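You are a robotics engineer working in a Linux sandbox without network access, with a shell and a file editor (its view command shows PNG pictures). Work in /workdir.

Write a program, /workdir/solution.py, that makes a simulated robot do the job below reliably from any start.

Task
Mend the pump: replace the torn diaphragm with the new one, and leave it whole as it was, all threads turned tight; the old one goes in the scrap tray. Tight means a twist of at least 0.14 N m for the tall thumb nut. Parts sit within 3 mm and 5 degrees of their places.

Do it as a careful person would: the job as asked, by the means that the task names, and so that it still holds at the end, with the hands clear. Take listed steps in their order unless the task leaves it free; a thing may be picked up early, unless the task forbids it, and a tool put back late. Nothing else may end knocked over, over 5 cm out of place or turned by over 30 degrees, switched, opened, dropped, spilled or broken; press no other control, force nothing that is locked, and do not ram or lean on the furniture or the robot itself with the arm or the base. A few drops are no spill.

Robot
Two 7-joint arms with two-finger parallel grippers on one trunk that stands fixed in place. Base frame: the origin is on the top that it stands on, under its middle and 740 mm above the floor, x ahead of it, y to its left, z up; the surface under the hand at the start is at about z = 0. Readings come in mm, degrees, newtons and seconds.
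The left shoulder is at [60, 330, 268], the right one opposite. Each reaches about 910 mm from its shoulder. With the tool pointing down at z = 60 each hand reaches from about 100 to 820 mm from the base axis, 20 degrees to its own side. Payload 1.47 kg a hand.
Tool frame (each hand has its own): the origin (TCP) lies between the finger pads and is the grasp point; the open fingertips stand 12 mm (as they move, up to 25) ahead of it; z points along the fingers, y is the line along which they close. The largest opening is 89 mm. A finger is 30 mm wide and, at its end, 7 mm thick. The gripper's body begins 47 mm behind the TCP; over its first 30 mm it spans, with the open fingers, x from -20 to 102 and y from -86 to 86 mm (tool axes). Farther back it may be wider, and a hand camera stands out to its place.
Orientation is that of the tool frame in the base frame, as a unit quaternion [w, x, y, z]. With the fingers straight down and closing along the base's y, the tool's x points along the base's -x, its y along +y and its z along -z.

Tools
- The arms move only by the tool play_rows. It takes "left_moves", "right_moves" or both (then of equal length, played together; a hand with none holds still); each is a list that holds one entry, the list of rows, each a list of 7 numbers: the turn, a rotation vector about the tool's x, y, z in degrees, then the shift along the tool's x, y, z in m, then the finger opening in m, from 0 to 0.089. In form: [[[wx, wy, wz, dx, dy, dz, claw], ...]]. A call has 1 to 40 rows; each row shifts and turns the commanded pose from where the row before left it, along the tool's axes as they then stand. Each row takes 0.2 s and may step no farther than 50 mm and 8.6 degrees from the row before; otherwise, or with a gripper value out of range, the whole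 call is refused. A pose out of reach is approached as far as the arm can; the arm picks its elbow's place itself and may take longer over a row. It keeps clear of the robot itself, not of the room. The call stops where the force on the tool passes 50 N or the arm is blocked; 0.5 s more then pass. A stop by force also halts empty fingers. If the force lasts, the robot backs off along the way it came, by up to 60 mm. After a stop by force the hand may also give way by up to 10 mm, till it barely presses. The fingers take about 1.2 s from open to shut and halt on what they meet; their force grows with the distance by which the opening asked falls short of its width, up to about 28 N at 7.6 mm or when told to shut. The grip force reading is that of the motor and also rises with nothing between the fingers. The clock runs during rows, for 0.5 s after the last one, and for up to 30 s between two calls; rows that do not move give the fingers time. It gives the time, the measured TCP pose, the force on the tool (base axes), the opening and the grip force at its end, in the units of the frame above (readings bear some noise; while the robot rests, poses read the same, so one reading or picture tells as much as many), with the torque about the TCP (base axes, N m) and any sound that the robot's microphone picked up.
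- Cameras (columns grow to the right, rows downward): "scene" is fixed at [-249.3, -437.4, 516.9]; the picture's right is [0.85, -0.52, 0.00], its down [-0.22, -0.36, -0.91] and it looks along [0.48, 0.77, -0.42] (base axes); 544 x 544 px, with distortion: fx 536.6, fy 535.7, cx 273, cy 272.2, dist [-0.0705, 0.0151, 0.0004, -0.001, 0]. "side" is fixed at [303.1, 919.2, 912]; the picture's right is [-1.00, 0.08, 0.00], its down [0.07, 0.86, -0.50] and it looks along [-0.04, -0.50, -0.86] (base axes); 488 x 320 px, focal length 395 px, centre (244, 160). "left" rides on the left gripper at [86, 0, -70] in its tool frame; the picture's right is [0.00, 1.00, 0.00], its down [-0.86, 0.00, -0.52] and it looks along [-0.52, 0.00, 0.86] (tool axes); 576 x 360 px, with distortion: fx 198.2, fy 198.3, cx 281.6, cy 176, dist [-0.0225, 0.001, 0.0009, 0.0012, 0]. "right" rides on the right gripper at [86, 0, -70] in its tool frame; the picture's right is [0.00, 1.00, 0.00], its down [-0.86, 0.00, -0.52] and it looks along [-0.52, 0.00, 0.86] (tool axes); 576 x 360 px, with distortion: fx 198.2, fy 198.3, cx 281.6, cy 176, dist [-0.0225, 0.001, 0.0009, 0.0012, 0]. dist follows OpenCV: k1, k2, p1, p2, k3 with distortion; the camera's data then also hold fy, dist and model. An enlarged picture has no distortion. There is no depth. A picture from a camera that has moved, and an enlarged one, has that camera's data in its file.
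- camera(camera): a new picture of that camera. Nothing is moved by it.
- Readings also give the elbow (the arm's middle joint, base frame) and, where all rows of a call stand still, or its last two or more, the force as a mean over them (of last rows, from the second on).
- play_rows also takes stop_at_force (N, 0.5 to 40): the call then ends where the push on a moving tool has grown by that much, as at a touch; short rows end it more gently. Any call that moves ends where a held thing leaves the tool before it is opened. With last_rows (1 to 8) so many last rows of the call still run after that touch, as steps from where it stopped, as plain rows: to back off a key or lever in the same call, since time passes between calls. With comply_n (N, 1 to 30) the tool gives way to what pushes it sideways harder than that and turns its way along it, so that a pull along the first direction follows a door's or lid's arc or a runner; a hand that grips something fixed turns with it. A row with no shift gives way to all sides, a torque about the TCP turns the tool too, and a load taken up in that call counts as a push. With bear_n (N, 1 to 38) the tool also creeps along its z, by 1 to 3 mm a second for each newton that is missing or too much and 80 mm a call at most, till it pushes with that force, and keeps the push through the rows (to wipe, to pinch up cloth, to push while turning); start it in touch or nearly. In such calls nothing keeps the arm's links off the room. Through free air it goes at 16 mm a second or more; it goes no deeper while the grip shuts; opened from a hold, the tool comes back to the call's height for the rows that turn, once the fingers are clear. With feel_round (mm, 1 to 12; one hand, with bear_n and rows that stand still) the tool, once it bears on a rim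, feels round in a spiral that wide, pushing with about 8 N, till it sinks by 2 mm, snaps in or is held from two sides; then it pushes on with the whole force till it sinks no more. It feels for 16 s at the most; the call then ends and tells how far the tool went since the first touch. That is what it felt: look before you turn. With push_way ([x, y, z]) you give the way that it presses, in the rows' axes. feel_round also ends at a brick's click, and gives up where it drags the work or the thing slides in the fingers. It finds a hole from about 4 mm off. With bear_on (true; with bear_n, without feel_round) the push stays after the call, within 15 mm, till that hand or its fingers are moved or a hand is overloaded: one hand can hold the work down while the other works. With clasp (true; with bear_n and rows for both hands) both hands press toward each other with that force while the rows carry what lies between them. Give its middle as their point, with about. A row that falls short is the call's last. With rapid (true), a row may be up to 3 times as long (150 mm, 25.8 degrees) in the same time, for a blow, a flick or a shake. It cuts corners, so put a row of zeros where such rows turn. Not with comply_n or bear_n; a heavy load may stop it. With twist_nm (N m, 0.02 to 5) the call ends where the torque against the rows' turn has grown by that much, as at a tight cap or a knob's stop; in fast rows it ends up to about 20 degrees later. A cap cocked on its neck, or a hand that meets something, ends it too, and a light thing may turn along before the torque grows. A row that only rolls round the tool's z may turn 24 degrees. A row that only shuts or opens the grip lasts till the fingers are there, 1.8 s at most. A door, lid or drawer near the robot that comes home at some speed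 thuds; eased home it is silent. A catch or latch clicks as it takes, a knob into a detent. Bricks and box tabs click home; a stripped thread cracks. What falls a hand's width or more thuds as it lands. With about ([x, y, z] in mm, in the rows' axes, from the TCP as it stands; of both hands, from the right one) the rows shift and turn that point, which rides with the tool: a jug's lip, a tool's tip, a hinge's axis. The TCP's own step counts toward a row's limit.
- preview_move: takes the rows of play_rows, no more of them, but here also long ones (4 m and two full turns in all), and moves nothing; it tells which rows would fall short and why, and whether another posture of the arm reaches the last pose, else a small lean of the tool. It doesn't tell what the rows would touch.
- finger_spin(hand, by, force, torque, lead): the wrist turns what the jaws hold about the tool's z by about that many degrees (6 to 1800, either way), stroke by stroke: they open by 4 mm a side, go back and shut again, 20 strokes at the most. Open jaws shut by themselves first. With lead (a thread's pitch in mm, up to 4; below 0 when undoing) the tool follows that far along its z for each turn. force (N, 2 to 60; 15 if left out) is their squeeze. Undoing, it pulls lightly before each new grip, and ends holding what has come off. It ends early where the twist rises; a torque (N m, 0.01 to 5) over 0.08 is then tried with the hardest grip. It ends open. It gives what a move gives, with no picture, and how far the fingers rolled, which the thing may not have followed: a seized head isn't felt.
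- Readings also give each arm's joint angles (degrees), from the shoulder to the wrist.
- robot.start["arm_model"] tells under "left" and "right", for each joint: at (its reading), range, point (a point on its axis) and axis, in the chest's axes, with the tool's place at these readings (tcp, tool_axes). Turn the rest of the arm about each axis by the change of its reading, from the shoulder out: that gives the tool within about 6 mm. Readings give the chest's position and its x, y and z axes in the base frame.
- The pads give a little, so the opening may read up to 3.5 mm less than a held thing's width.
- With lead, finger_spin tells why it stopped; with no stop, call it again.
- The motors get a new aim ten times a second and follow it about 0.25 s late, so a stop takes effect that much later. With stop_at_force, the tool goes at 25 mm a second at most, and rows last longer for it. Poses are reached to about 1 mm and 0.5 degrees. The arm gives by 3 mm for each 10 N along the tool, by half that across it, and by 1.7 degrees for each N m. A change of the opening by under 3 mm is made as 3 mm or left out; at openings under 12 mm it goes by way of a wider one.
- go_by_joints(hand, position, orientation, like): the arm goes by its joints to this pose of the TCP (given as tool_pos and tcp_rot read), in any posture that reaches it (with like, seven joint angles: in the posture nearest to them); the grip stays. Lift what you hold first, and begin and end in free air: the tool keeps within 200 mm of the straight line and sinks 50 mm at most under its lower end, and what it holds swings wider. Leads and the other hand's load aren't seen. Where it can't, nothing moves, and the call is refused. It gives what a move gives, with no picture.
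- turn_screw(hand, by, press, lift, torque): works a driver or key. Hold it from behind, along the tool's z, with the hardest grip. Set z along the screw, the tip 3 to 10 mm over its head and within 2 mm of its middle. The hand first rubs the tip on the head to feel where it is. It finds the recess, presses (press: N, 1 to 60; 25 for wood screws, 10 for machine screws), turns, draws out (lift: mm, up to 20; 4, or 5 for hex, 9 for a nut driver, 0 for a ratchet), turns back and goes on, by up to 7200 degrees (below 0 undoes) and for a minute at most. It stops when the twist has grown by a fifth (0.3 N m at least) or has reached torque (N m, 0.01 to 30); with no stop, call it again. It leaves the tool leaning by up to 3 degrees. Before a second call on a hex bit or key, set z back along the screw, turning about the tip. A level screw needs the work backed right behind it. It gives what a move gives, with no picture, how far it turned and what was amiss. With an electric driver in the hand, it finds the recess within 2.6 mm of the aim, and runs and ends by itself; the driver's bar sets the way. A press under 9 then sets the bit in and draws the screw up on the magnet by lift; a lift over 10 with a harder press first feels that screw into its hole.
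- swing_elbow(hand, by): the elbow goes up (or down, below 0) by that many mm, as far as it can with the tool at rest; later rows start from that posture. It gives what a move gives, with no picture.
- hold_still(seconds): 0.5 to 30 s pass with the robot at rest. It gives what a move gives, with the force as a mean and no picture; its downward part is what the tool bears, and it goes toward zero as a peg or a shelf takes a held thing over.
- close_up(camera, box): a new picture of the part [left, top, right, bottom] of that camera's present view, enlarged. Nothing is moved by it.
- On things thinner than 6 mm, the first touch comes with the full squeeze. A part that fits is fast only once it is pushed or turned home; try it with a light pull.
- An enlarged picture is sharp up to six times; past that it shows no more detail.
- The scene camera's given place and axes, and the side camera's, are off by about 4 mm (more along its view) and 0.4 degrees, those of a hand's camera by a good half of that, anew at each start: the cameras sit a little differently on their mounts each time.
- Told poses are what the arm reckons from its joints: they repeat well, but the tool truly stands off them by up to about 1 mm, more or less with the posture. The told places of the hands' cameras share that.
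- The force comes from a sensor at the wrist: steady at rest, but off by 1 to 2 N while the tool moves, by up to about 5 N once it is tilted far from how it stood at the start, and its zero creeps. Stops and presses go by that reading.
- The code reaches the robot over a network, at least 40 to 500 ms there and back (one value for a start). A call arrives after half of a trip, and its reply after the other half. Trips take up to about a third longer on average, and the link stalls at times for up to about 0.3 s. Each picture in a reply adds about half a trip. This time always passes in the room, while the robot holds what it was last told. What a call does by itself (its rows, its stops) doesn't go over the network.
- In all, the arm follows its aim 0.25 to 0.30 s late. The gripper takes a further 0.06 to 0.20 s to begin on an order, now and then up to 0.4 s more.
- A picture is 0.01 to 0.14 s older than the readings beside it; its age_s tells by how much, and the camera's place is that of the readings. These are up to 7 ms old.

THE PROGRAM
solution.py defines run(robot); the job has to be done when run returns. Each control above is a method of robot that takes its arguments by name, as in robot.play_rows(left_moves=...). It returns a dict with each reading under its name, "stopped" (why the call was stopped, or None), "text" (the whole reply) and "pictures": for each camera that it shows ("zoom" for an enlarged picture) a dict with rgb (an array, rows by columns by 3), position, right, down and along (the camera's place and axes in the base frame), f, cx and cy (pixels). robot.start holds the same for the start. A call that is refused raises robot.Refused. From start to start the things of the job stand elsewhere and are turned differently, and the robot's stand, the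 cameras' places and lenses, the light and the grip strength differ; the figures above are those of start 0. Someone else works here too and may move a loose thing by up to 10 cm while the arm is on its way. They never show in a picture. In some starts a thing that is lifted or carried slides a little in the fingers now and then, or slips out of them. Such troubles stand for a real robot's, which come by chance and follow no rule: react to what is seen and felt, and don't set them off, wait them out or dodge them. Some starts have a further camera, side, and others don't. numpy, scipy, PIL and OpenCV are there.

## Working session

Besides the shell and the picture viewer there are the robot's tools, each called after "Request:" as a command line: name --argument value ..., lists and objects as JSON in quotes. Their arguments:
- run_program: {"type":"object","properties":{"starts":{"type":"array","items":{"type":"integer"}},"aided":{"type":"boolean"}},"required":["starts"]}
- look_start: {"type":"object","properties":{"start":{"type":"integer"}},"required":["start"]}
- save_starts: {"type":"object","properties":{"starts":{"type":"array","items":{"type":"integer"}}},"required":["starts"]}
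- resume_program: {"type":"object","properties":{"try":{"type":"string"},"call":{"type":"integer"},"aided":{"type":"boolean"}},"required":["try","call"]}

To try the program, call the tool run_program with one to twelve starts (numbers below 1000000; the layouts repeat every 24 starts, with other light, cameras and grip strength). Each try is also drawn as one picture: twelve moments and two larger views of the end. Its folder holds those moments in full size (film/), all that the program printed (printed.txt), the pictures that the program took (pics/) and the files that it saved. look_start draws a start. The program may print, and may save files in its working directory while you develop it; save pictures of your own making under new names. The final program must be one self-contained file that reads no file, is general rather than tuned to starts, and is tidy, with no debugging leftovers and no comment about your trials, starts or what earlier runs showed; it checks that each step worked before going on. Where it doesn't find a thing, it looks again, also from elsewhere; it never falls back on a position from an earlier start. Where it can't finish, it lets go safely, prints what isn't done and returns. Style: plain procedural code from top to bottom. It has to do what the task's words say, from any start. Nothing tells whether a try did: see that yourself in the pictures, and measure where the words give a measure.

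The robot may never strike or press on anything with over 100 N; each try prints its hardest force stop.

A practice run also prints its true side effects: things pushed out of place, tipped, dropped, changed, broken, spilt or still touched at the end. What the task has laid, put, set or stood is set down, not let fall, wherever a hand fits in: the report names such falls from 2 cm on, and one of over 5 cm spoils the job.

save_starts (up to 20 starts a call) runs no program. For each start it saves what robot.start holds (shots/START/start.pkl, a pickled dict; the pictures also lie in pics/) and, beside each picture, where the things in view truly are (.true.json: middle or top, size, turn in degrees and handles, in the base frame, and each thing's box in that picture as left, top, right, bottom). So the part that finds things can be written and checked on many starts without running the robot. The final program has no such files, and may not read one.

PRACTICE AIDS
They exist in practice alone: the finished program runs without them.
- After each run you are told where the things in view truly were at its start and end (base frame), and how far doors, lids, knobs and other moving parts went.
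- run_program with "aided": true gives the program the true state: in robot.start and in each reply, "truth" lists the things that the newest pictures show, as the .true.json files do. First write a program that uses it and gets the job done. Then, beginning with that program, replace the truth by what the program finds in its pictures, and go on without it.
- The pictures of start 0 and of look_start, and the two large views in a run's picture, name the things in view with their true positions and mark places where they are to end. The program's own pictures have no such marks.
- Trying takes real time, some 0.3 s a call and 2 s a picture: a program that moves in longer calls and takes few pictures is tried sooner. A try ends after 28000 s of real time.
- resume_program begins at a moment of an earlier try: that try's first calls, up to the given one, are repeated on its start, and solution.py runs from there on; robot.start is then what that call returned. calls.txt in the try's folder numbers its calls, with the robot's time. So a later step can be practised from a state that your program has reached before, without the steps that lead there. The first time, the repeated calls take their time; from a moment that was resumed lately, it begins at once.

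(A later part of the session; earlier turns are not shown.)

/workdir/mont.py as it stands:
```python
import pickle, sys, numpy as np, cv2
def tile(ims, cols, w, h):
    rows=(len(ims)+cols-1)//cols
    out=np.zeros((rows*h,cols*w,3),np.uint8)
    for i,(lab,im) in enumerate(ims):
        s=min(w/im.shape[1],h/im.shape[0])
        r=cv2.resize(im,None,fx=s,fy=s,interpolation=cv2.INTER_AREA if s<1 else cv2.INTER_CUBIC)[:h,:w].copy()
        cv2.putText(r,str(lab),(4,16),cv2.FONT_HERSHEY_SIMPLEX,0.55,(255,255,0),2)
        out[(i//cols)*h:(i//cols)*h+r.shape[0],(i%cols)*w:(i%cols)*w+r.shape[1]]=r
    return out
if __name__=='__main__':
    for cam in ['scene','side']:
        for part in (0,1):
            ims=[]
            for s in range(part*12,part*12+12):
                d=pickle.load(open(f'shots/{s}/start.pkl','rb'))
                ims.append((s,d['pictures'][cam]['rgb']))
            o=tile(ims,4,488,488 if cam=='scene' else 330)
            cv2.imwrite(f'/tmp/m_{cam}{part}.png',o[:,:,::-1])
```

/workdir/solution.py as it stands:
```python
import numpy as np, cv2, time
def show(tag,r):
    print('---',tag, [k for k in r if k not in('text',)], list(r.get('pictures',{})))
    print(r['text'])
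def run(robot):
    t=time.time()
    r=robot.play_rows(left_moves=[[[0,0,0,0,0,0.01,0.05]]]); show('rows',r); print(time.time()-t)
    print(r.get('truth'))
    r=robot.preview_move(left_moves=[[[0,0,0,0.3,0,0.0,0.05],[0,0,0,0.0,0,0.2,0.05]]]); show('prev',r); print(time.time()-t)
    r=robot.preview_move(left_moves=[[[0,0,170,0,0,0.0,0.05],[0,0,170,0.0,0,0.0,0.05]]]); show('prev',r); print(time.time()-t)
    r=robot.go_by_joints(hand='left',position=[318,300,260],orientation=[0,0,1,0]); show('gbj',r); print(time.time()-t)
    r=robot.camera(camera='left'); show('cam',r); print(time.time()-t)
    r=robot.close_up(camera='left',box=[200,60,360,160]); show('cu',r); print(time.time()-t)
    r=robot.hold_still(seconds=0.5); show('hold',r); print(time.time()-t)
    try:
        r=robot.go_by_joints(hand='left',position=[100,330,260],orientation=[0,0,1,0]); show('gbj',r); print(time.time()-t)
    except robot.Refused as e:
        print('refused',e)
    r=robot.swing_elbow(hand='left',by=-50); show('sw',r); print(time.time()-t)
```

```bash
cd /workdir; grep -v -E '^(right_|chest)' runs/004_start4/printed.txt | cut -c1-900 | head -90; ls runs/004_start4/pics; cat runs/004_start4/calls.txt
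```

```text
--- rows ['stopped', 'time', 'left_tool_pos', 'left_tcp_rot', 'left_ft_force', 'left_torque', 'left_gripper_width', 'left_grasp_force', 'left_joint angles', 'left_elbow', 'right_tool_pos', 'right_tcp_rot', 'right_ft_force', 'right_torque', 'right_gripper_width', 'right_grasp_force', 'right_joint angles', 'right_elbow', "left joints allow a turn about the tool's z of", 'chest position', 'chest axes', 'head pan, tilt', 'truth', 'pictures'] []
time: 0.9
left_tool_pos: [379.0, 533.8, 408.6]
left_tcp_rot: [0.0, 0.0, 1.0, 0.0]
left_ft_force: [0.2, 0.1, -0.1]
left_torque: [-0.01, 0.03, 0.0]
left_gripper_width: 50.0
left_grasp_force: 0.0
left_joint angles: [-56.3, -18.4, 18.6, 104.7, 5.7, 92.8, 141.7]
left_elbow: [49.1, 282.9, 562.0]
left joints allow a turn about the tool's z of: [330.0, -40.0]
head pan, tilt: [42.4, 67.0]
0.6376245021820068
[{'name': 'vacuum pump', 'centre': [312.0, 360.0, 78.0], 'size': [230.0, 110.0, 155.0], 'yaw': -84.0, 'tilt': 0, 'foot_top_z': [0.0, 155.0]}, {'name': 'new diaphragm', 'centre': [-132.0, 125.0, 25.0], 'size': [56.0, 56.0, 14.0], 'yaw': -141.0, 'tilt': 0, 'foot_top_z': [18.0, 33.0]}, {'name': 'valve plate', 'centre': [318.0, 300.0, 119.0], 'size': [96.0, 96.0, 27.0], 'yaw': -84.0, 'tilt': 0, 'foot_top_z': [105.0, 132.0]}, {'name': 'pump head', 'centre': [319.0, 293.0, 139.0], 'size': [111.0, 96.0, 36.0], 'yaw': -84.0, 'tilt': 0, 'foot_top_z': [121.0, 157.0]}, {'name': 'tall thumb nut', 'centre': [357.0, 304.0, 154.0], 'size': [22.0, 22.0, 26.0], 'yaw': -84.0, 'tilt': 0, 'foot_top_z': [141.0, 167.0]}, {'name': 'tall thumb nut', 'centre': [298.0, 333.0, 154.0], 'size': [22.0, 22.0, 26.0], 'yaw': -84.0, 'tilt': 0, 'foot_top_z': [141.0, 167.0]}, {'name': 'tall thumb nut', 'centre': [306.0, 26
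--- prev ['stopped', 'every row is in reach', 'truth', 'pictures'] []
every row is in reach
0.8353633880615234
--- prev ['stopped', 'every row is in reach', 'truth', 'pictures'] []
every row is in reach
1.0720763206481934
--- gbj ['stopped', 'time', 'left_tool_pos', 'left_tcp_rot', 'left_ft_force', 'left_torque', 'left_gripper_width', 'left_grasp_force', 'left_joint angles', 'left_elbow', 'right_tool_pos', 'right_tcp_rot', 'right_ft_force', 'right_torque', 'right_gripper_width', 'right_grasp_force', 'right_joint angles', 'right_elbow', 'chest position', 'chest axes', 'head pan, tilt', 'truth', 'pictures'] []
time: 3.3
left_tool_pos: [317.7, 300.2, 259.4]
left_tcp_rot: [-0.001, -0.001, 1.0, 0.003]
left_ft_force: [0.0, -0.1, 0.2]
left_torque: [0.01, 0.01, 0.01]
left_gripper_width: 50.0
left_grasp_force: 0.1
left_joint angles: [-54.2, -63.9, 40.0, 145.4, 35.0, 91.6, 147.3]
left_elbow: [-56.1, 111.0, 433.1]
head pan, tilt: [42.4, 67.0]
2.3895249366760254
--- cam ['stopped', 'taken', 'truth', 'pictures'] ['left']
taken
2.9295127391815186
--- cu ['stopped', '3.53 times; it has an f, cx and cy of its own', 'truth', 'pictures'] ['zoom']
3.53 times; it has an f, cx and cy of its own
3.528891086578369
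--- hold ['stopped', 'time', 'left_tool_pos', 'left_tcp_rot', 'left_ft_force', 'left_mean force', 'left_torque', 'left_gripper_width', 'left_grasp_force', 'left_joint angles', 'left_elbow', 'right_tool_pos', 'right_tcp_rot', 'right_ft_force', 'right_mean force', 'right_torque', 'right_gripper_width', 'right_grasp_force', 'right_joint angles', 'right_elbow', 'chest position', 'chest axes', 'head pan, tilt', 'truth', 'pictures'] []
time: 5.4
left_tool_pos: [317.9, 300.3, 259.9]
left_tcp_rot: [-0.001, 0.0, 1.0, 0.001]
left_ft_force: [0.0, 0.1, 0.4]
left_mean force: [0.14, 0.06, 0.32]
left_torque: [-0.02, 0.0, 0.01]
left_gripper_width: 50.0
left_grasp_force: 0.0
left_joint angles: [-54.3, -63.7, 39.9, 145.3, 35.0, 91.6, 147.2]
left_elbow: [-56.2, 112.2, 434.2]
head pan, tilt: [42.4, 67.0]
4.333892583847046
refused it found no way there; nothing moved
--- sw ['stopped', 'time', 'left_tool_pos', 'left_tcp_rot', 'left_ft_force', 'left_torque', 'left_gripper_width', 'left_grasp_force', 'left_joint angles', 'left_elbow', 'right_tool_pos', 'right_tcp_rot', 'right_ft_force', 'right_torque', 'right_gripper_width', 'right_grasp_force', 'right_joint angles', 'right_elbow', 'chest position', 'chest axes', 'head pan, tilt', 'truth', 'pictures'] []
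time: 7.2
left_tool_pos: [317.9, 300.2, 260.0]
left_tcp_rot: [-0.001, 0.0, 1.0, 0.002]
left_ft_force: [0.0, 0.2, 0.3]
left_torque: [-0.03, 0.0, 0.01]
left_gripper_width: 50.0
left_grasp_force: 0.0
left_joint angles: [-68.7, -75.4, 43.7, 143.5, 42.9, 102.2, 136.2]
left_elbow: [-6.1, 62.0, 378.7]
head pan, tilt: [42.4, 67.0]
5.550379991531372
000_left.json
000_left.png
000_right.json
000_right.png
000_scene.json
000_scene.png
000_side.json
000_side.png
005_left.json
005_left.png
006_zoom.json
006_zoom.png
1 0.9 s play_rows
2 1.1 s preview_move
3 1.4 s preview_move
4 3.3 s go_by_joints
5 3.6 s camera
6 4.0 s close_up
7 5.4 s hold_still
8 7.2 s swing_elbow
```

View /workdir/runs/004_start4/film.png

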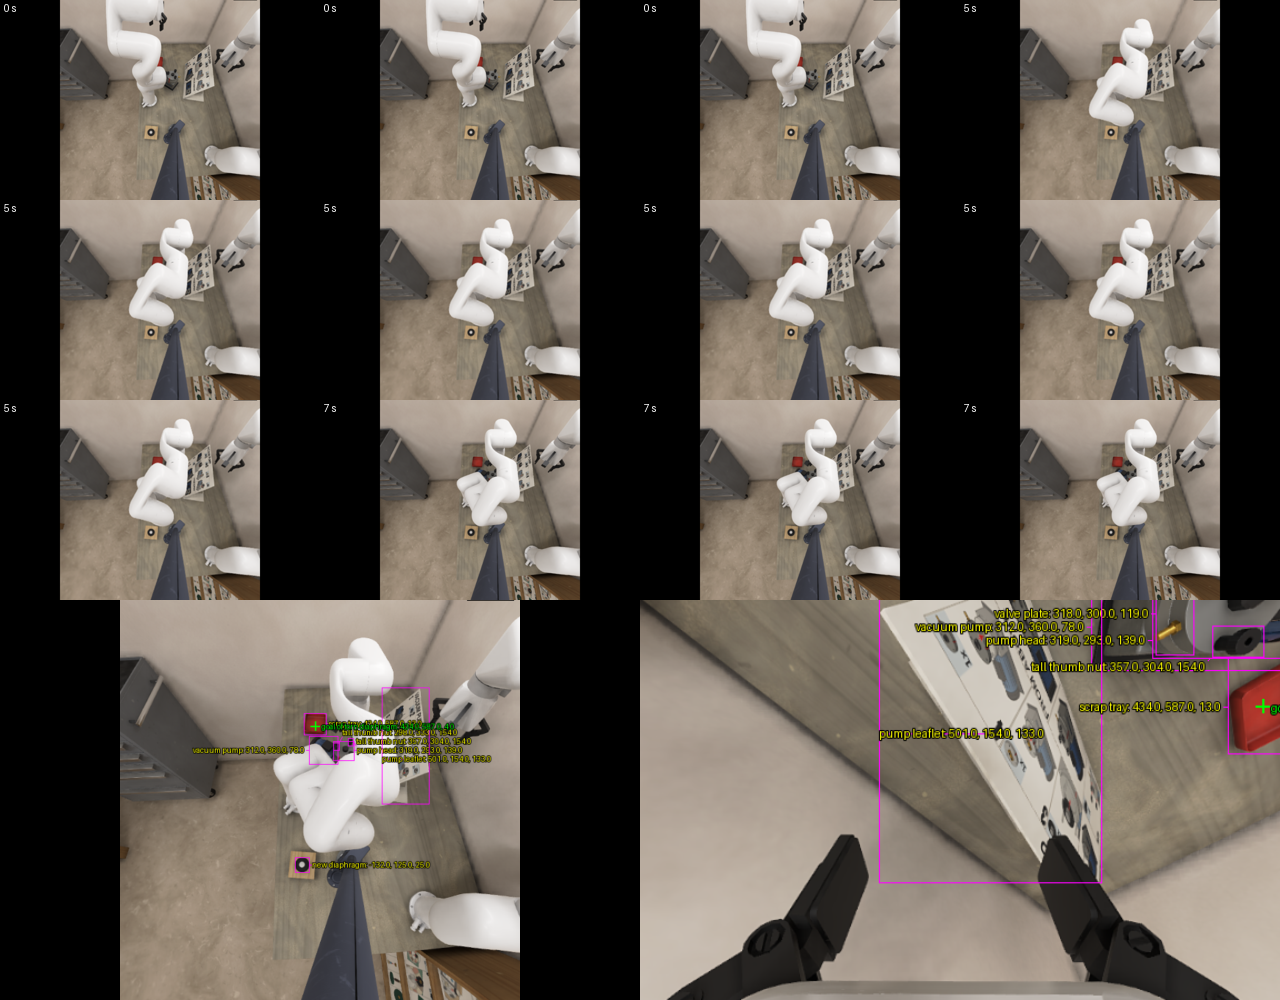

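```bash
mkdir -p /workdir/dev; cd /workdir; cat > dev/base.py <<'E'
import numpy as np, cv2, time, pickle
from scipy.spatial.transform import Rotation as Rot
S={}
def q2R(q): return Rot.from_quat([q[1],q[2],q[3],q[0]]).as_matrix()
def R2q(R):
    q=Rot.from_matrix(R).as_quat(); return [float(q[3]),float(q[0]),float(q[1]),float(q[2])]
def down(yaw):
    c,s=np.cos(np.radians(yaw)),np.sin(np.radians(yaw))
    return np.array([[c,s,0],[s,-c,0],[0,0,-1.]])
def init(robot):
    S['robot']=robot; S['r']=dict(robot.start); S['model']=robot.start.get('arm_model'); S['grip']={h:min(89,robot.start[h+'_gripper_width']) for h in('left','right')}
def call(name,**kw):
    r=getattr(S['robot'],name)(**kw)
    if 'left_tool_pos' in r: S['r']=r
    return r
def pose(h): return np.array(S['r'][h+'_tool_pos'],float),q2R(S['r'][h+'_tcp_rot'])
def brief(h,r=None):
    r=r or S['r']; R=q2R(r[h+'_tcp_rot'])
    return f"t={r['time']} p={r[h+'_tool_pos']} yaw={np.degrees(np.arctan2(R[1,0],R[0,0])):.1f} tilt={np.round(np.degrees(R[:2,2]),2)} F={r[h+'_ft_force']} T={r[h+'_torque']} w={r[h+'_gripper_width']} g={r[h+'_grasp_force']} q={r[h+'_joint angles']} stop={r['stopped']}"
def extra(r):
    return [l for l in r['text'].split('\n') if not l.startswith(('left_','right_','chest','head pan','time'))]
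def rows_to(p0,R0,p1,R1,grip,step=20,turn=8):
    rv=Rot.from_matrix(R0.T@R1).as_rotvec()
    n=max(1,int(np.ceil(max(np.linalg.norm(p1-p0)/step,np.degrees(np.linalg.norm(rv))/turn))))
    rows=[]
    for i in range(n):
        Ri=R0@Rot.from_rotvec(rv*i/n).as_matrix()
        rows.append([*map(float,np.degrees(rv)/n),*map(float,Ri.T@(p1-p0)/n/1000),grip/1000])
    return rows
def move(h,p=None,R=None,grip=None,step=20,turn=8,rest=0,**kw):
    p0,R0=pose(h)
    if grip is not None: S['grip'][h]=grip
    g=S['grip'][h]
    rows=rows_to(p0,R0,p0 if p is None else np.array(p,float),R0 if R is None else R,g,step,turn)+[[0]*6+[g/1000]]*rest
    while rows:
        r=call('play_rows',**{h+'_moves':[rows[:40]]},**kw); rows=rows[40:]
        if r['stopped']: break
    return r
def fk(h,q):
    m=S['model'][h]; R=np.eye(3); t=np.zeros(3); P=[];A=[]
    for i in range(7):
        a=np.array(m['axis'][i]); a=a/np.linalg.norm(a); p=np.array(m['point'][i])+[0,0,268]
        P.append(R@p+t); A.append(R@a)
        Ri=Rot.from_rotvec(a*np.radians(q[i]-m['at'][i])).as_matrix()
        t=t+R@(p-Ri@p); R=R@Ri
    return R@(np.array(m['tcp'])+[0,0,268])+t, R@np.array(m['tool_axes']).T, np.array(P), np.array(A)
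def ik(h,p,R,q0,fix=(2,)):
    q=np.array(q0,float); free=[i for i in range(7) if i not in fix]
    for it in range(200):
        pp,RR,P,A=fk(h,q)
        e=np.r_[p-pp,200*Rot.from_matrix(R@RR.T).as_rotvec()]
        if np.linalg.norm(e)<1e-3: break
        J=np.vstack([np.cross(A,pp-P).T,200*A.T])[:,free]
        d=np.degrees(J.T@np.linalg.solve(J@J.T+25*np.eye(6),e)); d*=min(1,15/np.abs(d).max())
        q[free]+=d
    return (q+180)%360-180, np.linalg.norm(e)
def planar(h,p,R):
    sg=-1 if h=='left' else 1
    b=np.array([60,-330*sg]); a=np.degrees(np.arctan2(*(np.array(p[:2])-b)[::-1]))
    yaw=np.degrees(np.arctan2(R[1,0],R[0,0]))
    return ik(h,np.array(p,float),R,[sg*a,-20,0,130,0,70,(sg*(a-yaw)+180)%360-180])
def truth(name):
    return [t for t in S['robot'].start['truth'] if t['name']==name]
def zoom_at(h,X,size,cam=None):
    "enlarged picture about a base-frame point; size = half width in mm"
    p,R=pose(h)
    c=p+R@[86,0,-70]; d=np.array(X)-c
    z=d@(R@[-0.5165,0,0.8563]); u=281.6+198.2*(d@R[:,1])/z; v=176+198.2*(d@(R@[-0.8563,0,-0.5165]))/z
    w=max(48,198*size/z); hh=w*360/576
    u=np.clip(u,w,576-w); v=np.clip(v,hh,360-hh)
    return call('close_up',camera=h,box=[float(u-w),float(v-hh),float(u+w),float(v+hh)])
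E
cat > dev/e1.py <<'E'
def run(robot):
    init(robot); h='left'
    C=np.array(truth('valve plate')[0]['centre'],float)
    nuts=[np.array(t['centre'],float) for t in truth('tall thumb nut')]
    N=nuts[0]
    a=np.degrees(np.arctan2(C[1]-330,C[0]-60))
    R=down(a+10)
    q,e=planar(h,[C[0],C[1],300],R); print(q,e)
    r=call('go_by_joints',hand=h,position=[C[0],C[1],300.],orientation=R2q(R),like=[float(x) for x in q]); print(brief(h),extra(r))
    call('hold_still',seconds=0.5); print(brief(h))
    call('camera',camera=h); zoom_at(h,[C[0],C[1],140],100)
    r=move(h,[C[0],C[1],230],R,rest=2); print(brief(h),extra(r))
    call('camera',camera=h); zoom_at(h,[C[0],C[1],140],100)
    r=move(h,[N[0],N[1],210],R,grip=40,rest=2); print(brief(h),extra(r))
    r=move(h,rest=2); print(brief(h),extra(r))
    call('camera',camera=h); zoom_at(h,[N[0],N[1],160],50)
    r=move(h,[N[0],N[1],179],R,step=5,rest=2,stop_at_force=5); print(brief(h),extra(r))
    zoom_at(h,[N[0],N[1],160],50)
    r=move(h,grip=0,rest=3); print(brief(h),extra(r))
    zoom_at(h,[N[0],N[1],160],50)
    for k in range(6):
        t=time.time()
        r=call('finger_spin',hand=h,by=-720,lead=-1.0); print(brief(h),extra(r),time.time()-t)
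        zoom_at(h,[N[0],N[1],160],50)
        if r[h+'_gripper_width']<24: break
E
cat dev/base.py dev/e1.py > solution.py
```

```text
(no output)
```

Request:
run_program --starts '[4]' --aided true

```text
start 4: the program ran to its end; ended at 196 s after 21 calls; force stops 0; side effects: dp nut0 is still touched; picture: runs/005_start4/film.png
truly, at the start (base frame, mm): vacuum pump middle [312.0, 360.0, 78.0], turned -84.0 degrees; new diaphragm middle [-132.0, 125.0, 25.0], turned -141.0 degrees; valve plate middle [318.0, 300.0, 119.0], turned -84.0 degrees; pump head middle [319.0, 293.0, 139.0], turned -84.0 degrees; tall thumb nut middle [357.0, 304.0, 154.0], turned -84.0 degrees; tall thumb nut middle [298.0, 333.0, 154.0], turned -84.0 degrees; tall thumb nut middle [306.0, 263.0, 154.0], turned -84.0 degrees; scrap top [434.0, 587.0, 4.0], turned -141.0 degrees; pump leaflet middle [501.0, 154.0, 133.0], turned -147.0 degrees; scrap tray middle [434.0, 587.0, 13.0], turned -141.0 degrees
truly, at the end (base frame, mm): vacuum pump middle [312.0, 360.0, 78.0], turned -84.0 degrees; new diaphragm middle [-132.0, 125.0, 25.0], turned -141.0 degrees; valve plate middle [318.0, 300.0, 119.0], turned -84.0 degrees; pump head middle [319.0, 293.0, 139.0], turned -84.0 degrees; tall thumb nut middle [357.0, 304.0, 165.0], turned -75.0 degrees; tall thumb nut middle [298.0, 333.0, 154.0], turned -84.0 degrees; tall thumb nut middle [306.0, 263.0, 154.0], turned -84.0 degrees; scrap top [434.0, 587.0, 4.0], turned -141.0 degrees; pump leaflet middle [501.0, 154.0, 133.0], turned -147.0 degrees; scrap tray middle [434.0, 587.0, 13.0], turned -141.0 degrees
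[ 6.65030768e+00 -4.40256560e+01  0.00000000e+00  1.41613044e+02
 -6.88187980e-04  8.24100354e+01  1.00136007e+01] 1.3284731617101048e-05
t=3.5 p=[318.1, 300.0, 299.3] yaw=3.4 tilt=[0.11 0.  ] F=[0.0, 0.0, 0.3] T=[-0.01, 0.0, 0.01] w=88.9 g=0.0 q=[5.3, -44.2, 1.0, 141.8, 0.6, 82.3, 9.3] stop=None []
t=4.7 p=[318.3, 300.1, 299.5] yaw=3.6 tilt=[0.11 0.  ] F=[-0.1, -0.1, 0.2] T=[0.01, 0.0, 0.01] w=88.9 g=0.1 q=[5.2, -44.1, 1.0, 141.7, 0.6, 82.3, 9.4] stop=None
t=7.6 p=[317.7, 300.0, 230.3] yaw=3.0 tilt=[-0.12  0.11] F=[0.0, 0.3, 0.1] T=[-0.05, 0.0, 0.02] w=88.9 g=0.0 q=[5.3, -43.8, 1.1, 152.9, 0.8, 71.1, 8.9] stop=None ["left joints allow a turn about the tool's z of: [260.0, -240.0]"]
t=10.2 p=[357.0, 304.4, 209.6] yaw=3.7 tilt=[ 0.01 -0.34] F=[0.1, 0.1, -0.1] T=[-0.02, 0.01, 0.01] w=39.9 g=0.1 q=[4.5, -33.7, 0.2, 150.4, 0.4, 63.3, 8.2] stop=None ["left joints allow a turn about the tool's z of: [250.0, -240.0]"]
t=11.6 p=[356.9, 304.4, 209.7] yaw=3.7 tilt=[ 0.01 -0.34] F=[-0.1, 0.3, 0.1] T=[-0.05, -0.01, 0.01] w=39.9 g=0.2 q=[4.5, -33.7, 0.2, 150.4, 0.4, 63.3, 8.2] stop=None ["left joints allow a turn about the tool's z of: [250.0, -240.0]"]
t=15.1 p=[356.9, 303.7, 179.5] yaw=3.2 tilt=[-0.01  0.46] F=[0.2, -0.2, 0.1] T=[0.04, 0.02, 0.01] w=39.9 g=0.1 q=[4.5, -31.5, 0.7, 154.0, 0.0, 57.5, 8.4] stop=None ["left joints allow a turn about the tool's z of: [240.0, -230.0]"]
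t=17.7 p=[356.9, 304.0, 179.6] yaw=3.2 tilt=[-0.01  0.46] F=[-0.2, 1.2, 0.0] T=[0.06, -0.03, -0.01] w=22.0 g=27.5 q=[4.5, -31.5, 0.7, 154.0, -0.1, 57.5, 8.4] stop=None ["left joints allow a turn about the tool's z of: [240.0, -230.0]"]
t=77.8 p=[357.2, 304.5, 182.2] yaw=-177.6 tilt=[-0.34 -0.35] F=[0.2, 0.0, 0.3] T=[0.01, 0.02, 0.02] w=32.9 g=0.0 q=[-53.6, -51.0, 51.0, 150.6, 39.7, 72.6, 152.4] stop=None ['fingers rolled: -720.0', 'strokes: 6'] 134.0108950138092
t=136.8 p=[357.3, 304.5, 183.7] yaw=-177.1 tilt=[ 0.02 -0.92] F=[0.0, 0.0, 0.1] T=[-0.01, 0.0, 0.01] w=33.6 g=0.0 q=[-51.9, -49.9, 49.4, 150.9, 38.7, 71.7, 153.6] stop=None ['fingers rolled: -720.0', 'strokes: 5'] 103.54012608528137
t=195.8 p=[356.9, 304.3, 190.6] yaw=-176.8 tilt=[ 0.14 -1.03] F=[0.3, 0.2, -0.1] T=[-0.03, 0.05, 0.02] w=21.7 g=27.7 q=[-51.8, -50.4, 48.4, 150.3, 38.2, 72.9, 153.9] stop=it has come off its thread and is still held ['fingers rolled: -720.0', 'strokes: 5', 'stopped: it has come off its thread and is still held'] 111.76554417610168
```

```bash
cd /workdir; cat > show.py <<'E'
import glob,cv2,sys,os
from mont import tile
d=sys.argv[1]; sel=sys.argv[2] if len(sys.argv)>2 else 'all'; cols=int(sys.argv[3]) if len(sys.argv)>3 else 3
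d=glob.glob(f'runs/{d}*')[0]
fs=sorted(f for f in glob.glob(d+'/pics/*.png') if not os.path.basename(f).startswith('000'))
if sel!='all':
    want=set()
    for p in sel.split(','):
        a=p.split('-'); want|=set(range(int(a[0]),int(a[-1])+1))
    fs=[f for f in fs if int(os.path.basename(f).split('_')[0]) in want]
w=int(sys.argv[4]) if len(sys.argv)>4 else 576
cv2.imwrite('/tmp/a.png',tile([(os.path.basename(f)[:-4],cv2.imread(f)) for f in fs],cols,w,w*360//576)); print(len(fs))
E
python3 show.py 005
```

```text
11
```

View /tmp/a.png

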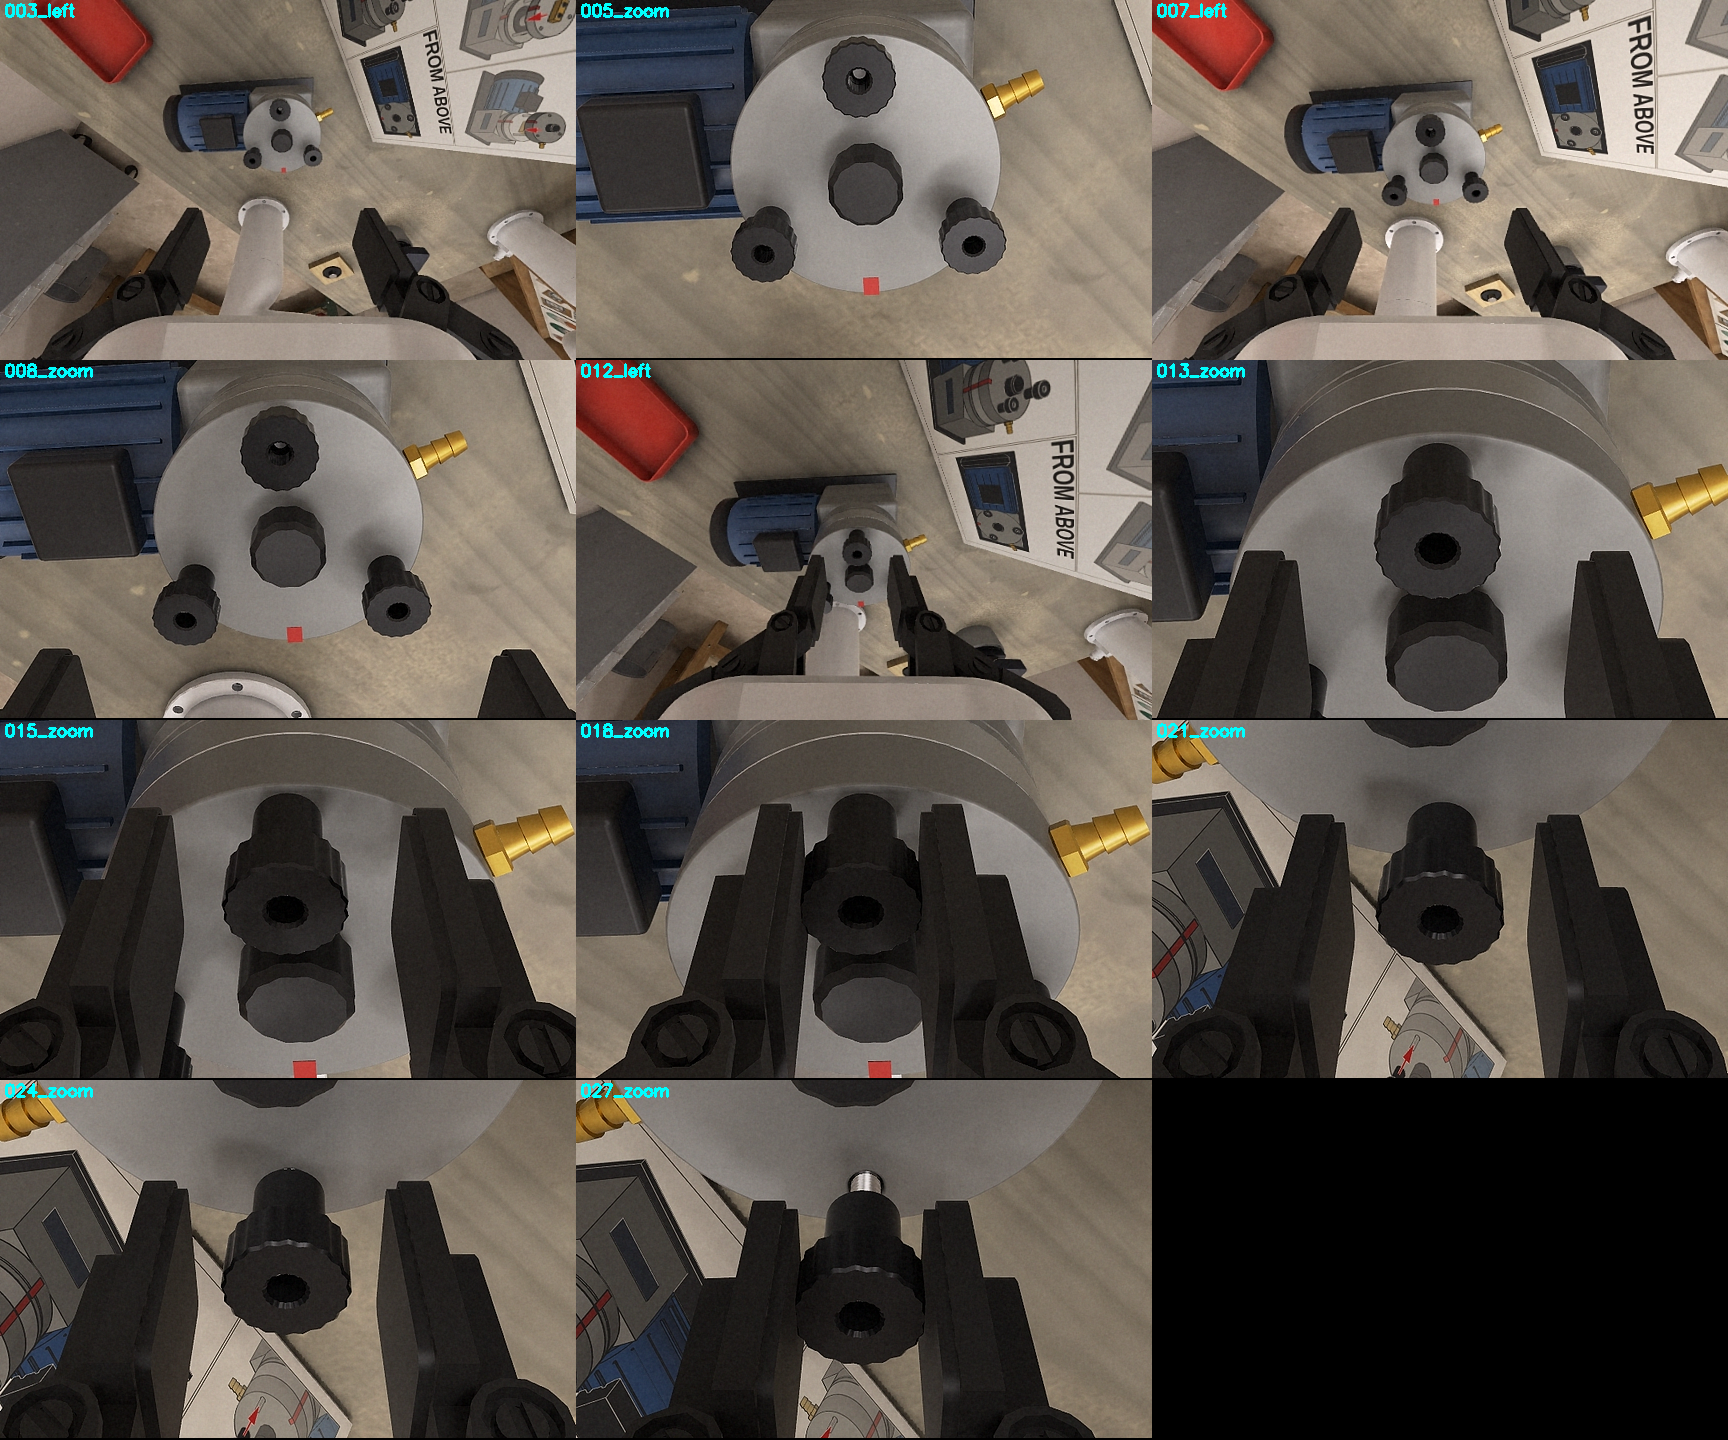

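```bash
cd /workdir; cat > dev/e2.py <<'E'
def run(robot):
    init(robot)
    h='left' if robot.start['left_tool_pos'][1]>200 else 'right'
    b=np.array([60,330 if h=='left' else -330])
    C=np.array(truth('valve plate')[0]['centre'],float)
    nuts=[np.array(t['centre'],float) for t in truth('tall thumb nut')]
    for N in nuts:
        a=np.degrees(np.arctan2(*(N[:2]-b)[::-1]))
        R=down(a)
        q,e=planar(h,[N[0],N[1],260],R); print('NUT',N,'dist',np.linalg.norm(N[:2]-b).round(),'mast',np.linalg.norm(N[:2]).round(),q.round(),e.round(2))
        try:
            r=call('go_by_joints',hand=h,position=[N[0],N[1],260.],orientation=R2q(R),like=[float(x) for x in q]); print(brief(h),extra(r))
        except robot.Refused as ex:
            print('refused',ex); continue
        r=move(h,[N[0],N[1],200],R,grip=32,rest=1); print(brief(h),extra(r))
        r=call('preview_move',**{h+'_moves':[[[0,0,0,0,0,0.02,0.032]]]}); print(r['text'])
        for sg in (1,-1):
            r=call('preview_move',**{h+'_moves':[[[0,0,0,0,0,0.02,0.032]]+[[0,0,10*sg,0,0,0,0.032]]*18]}); print(sg,r['text'])
        r=move(h,[N[0],N[1],260],R,grip=32); print(brief(h),extra(r))
    call('camera',camera='scene')
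E
cat dev/base.py dev/e2.py > solution.py
```

```text
(no output)
```

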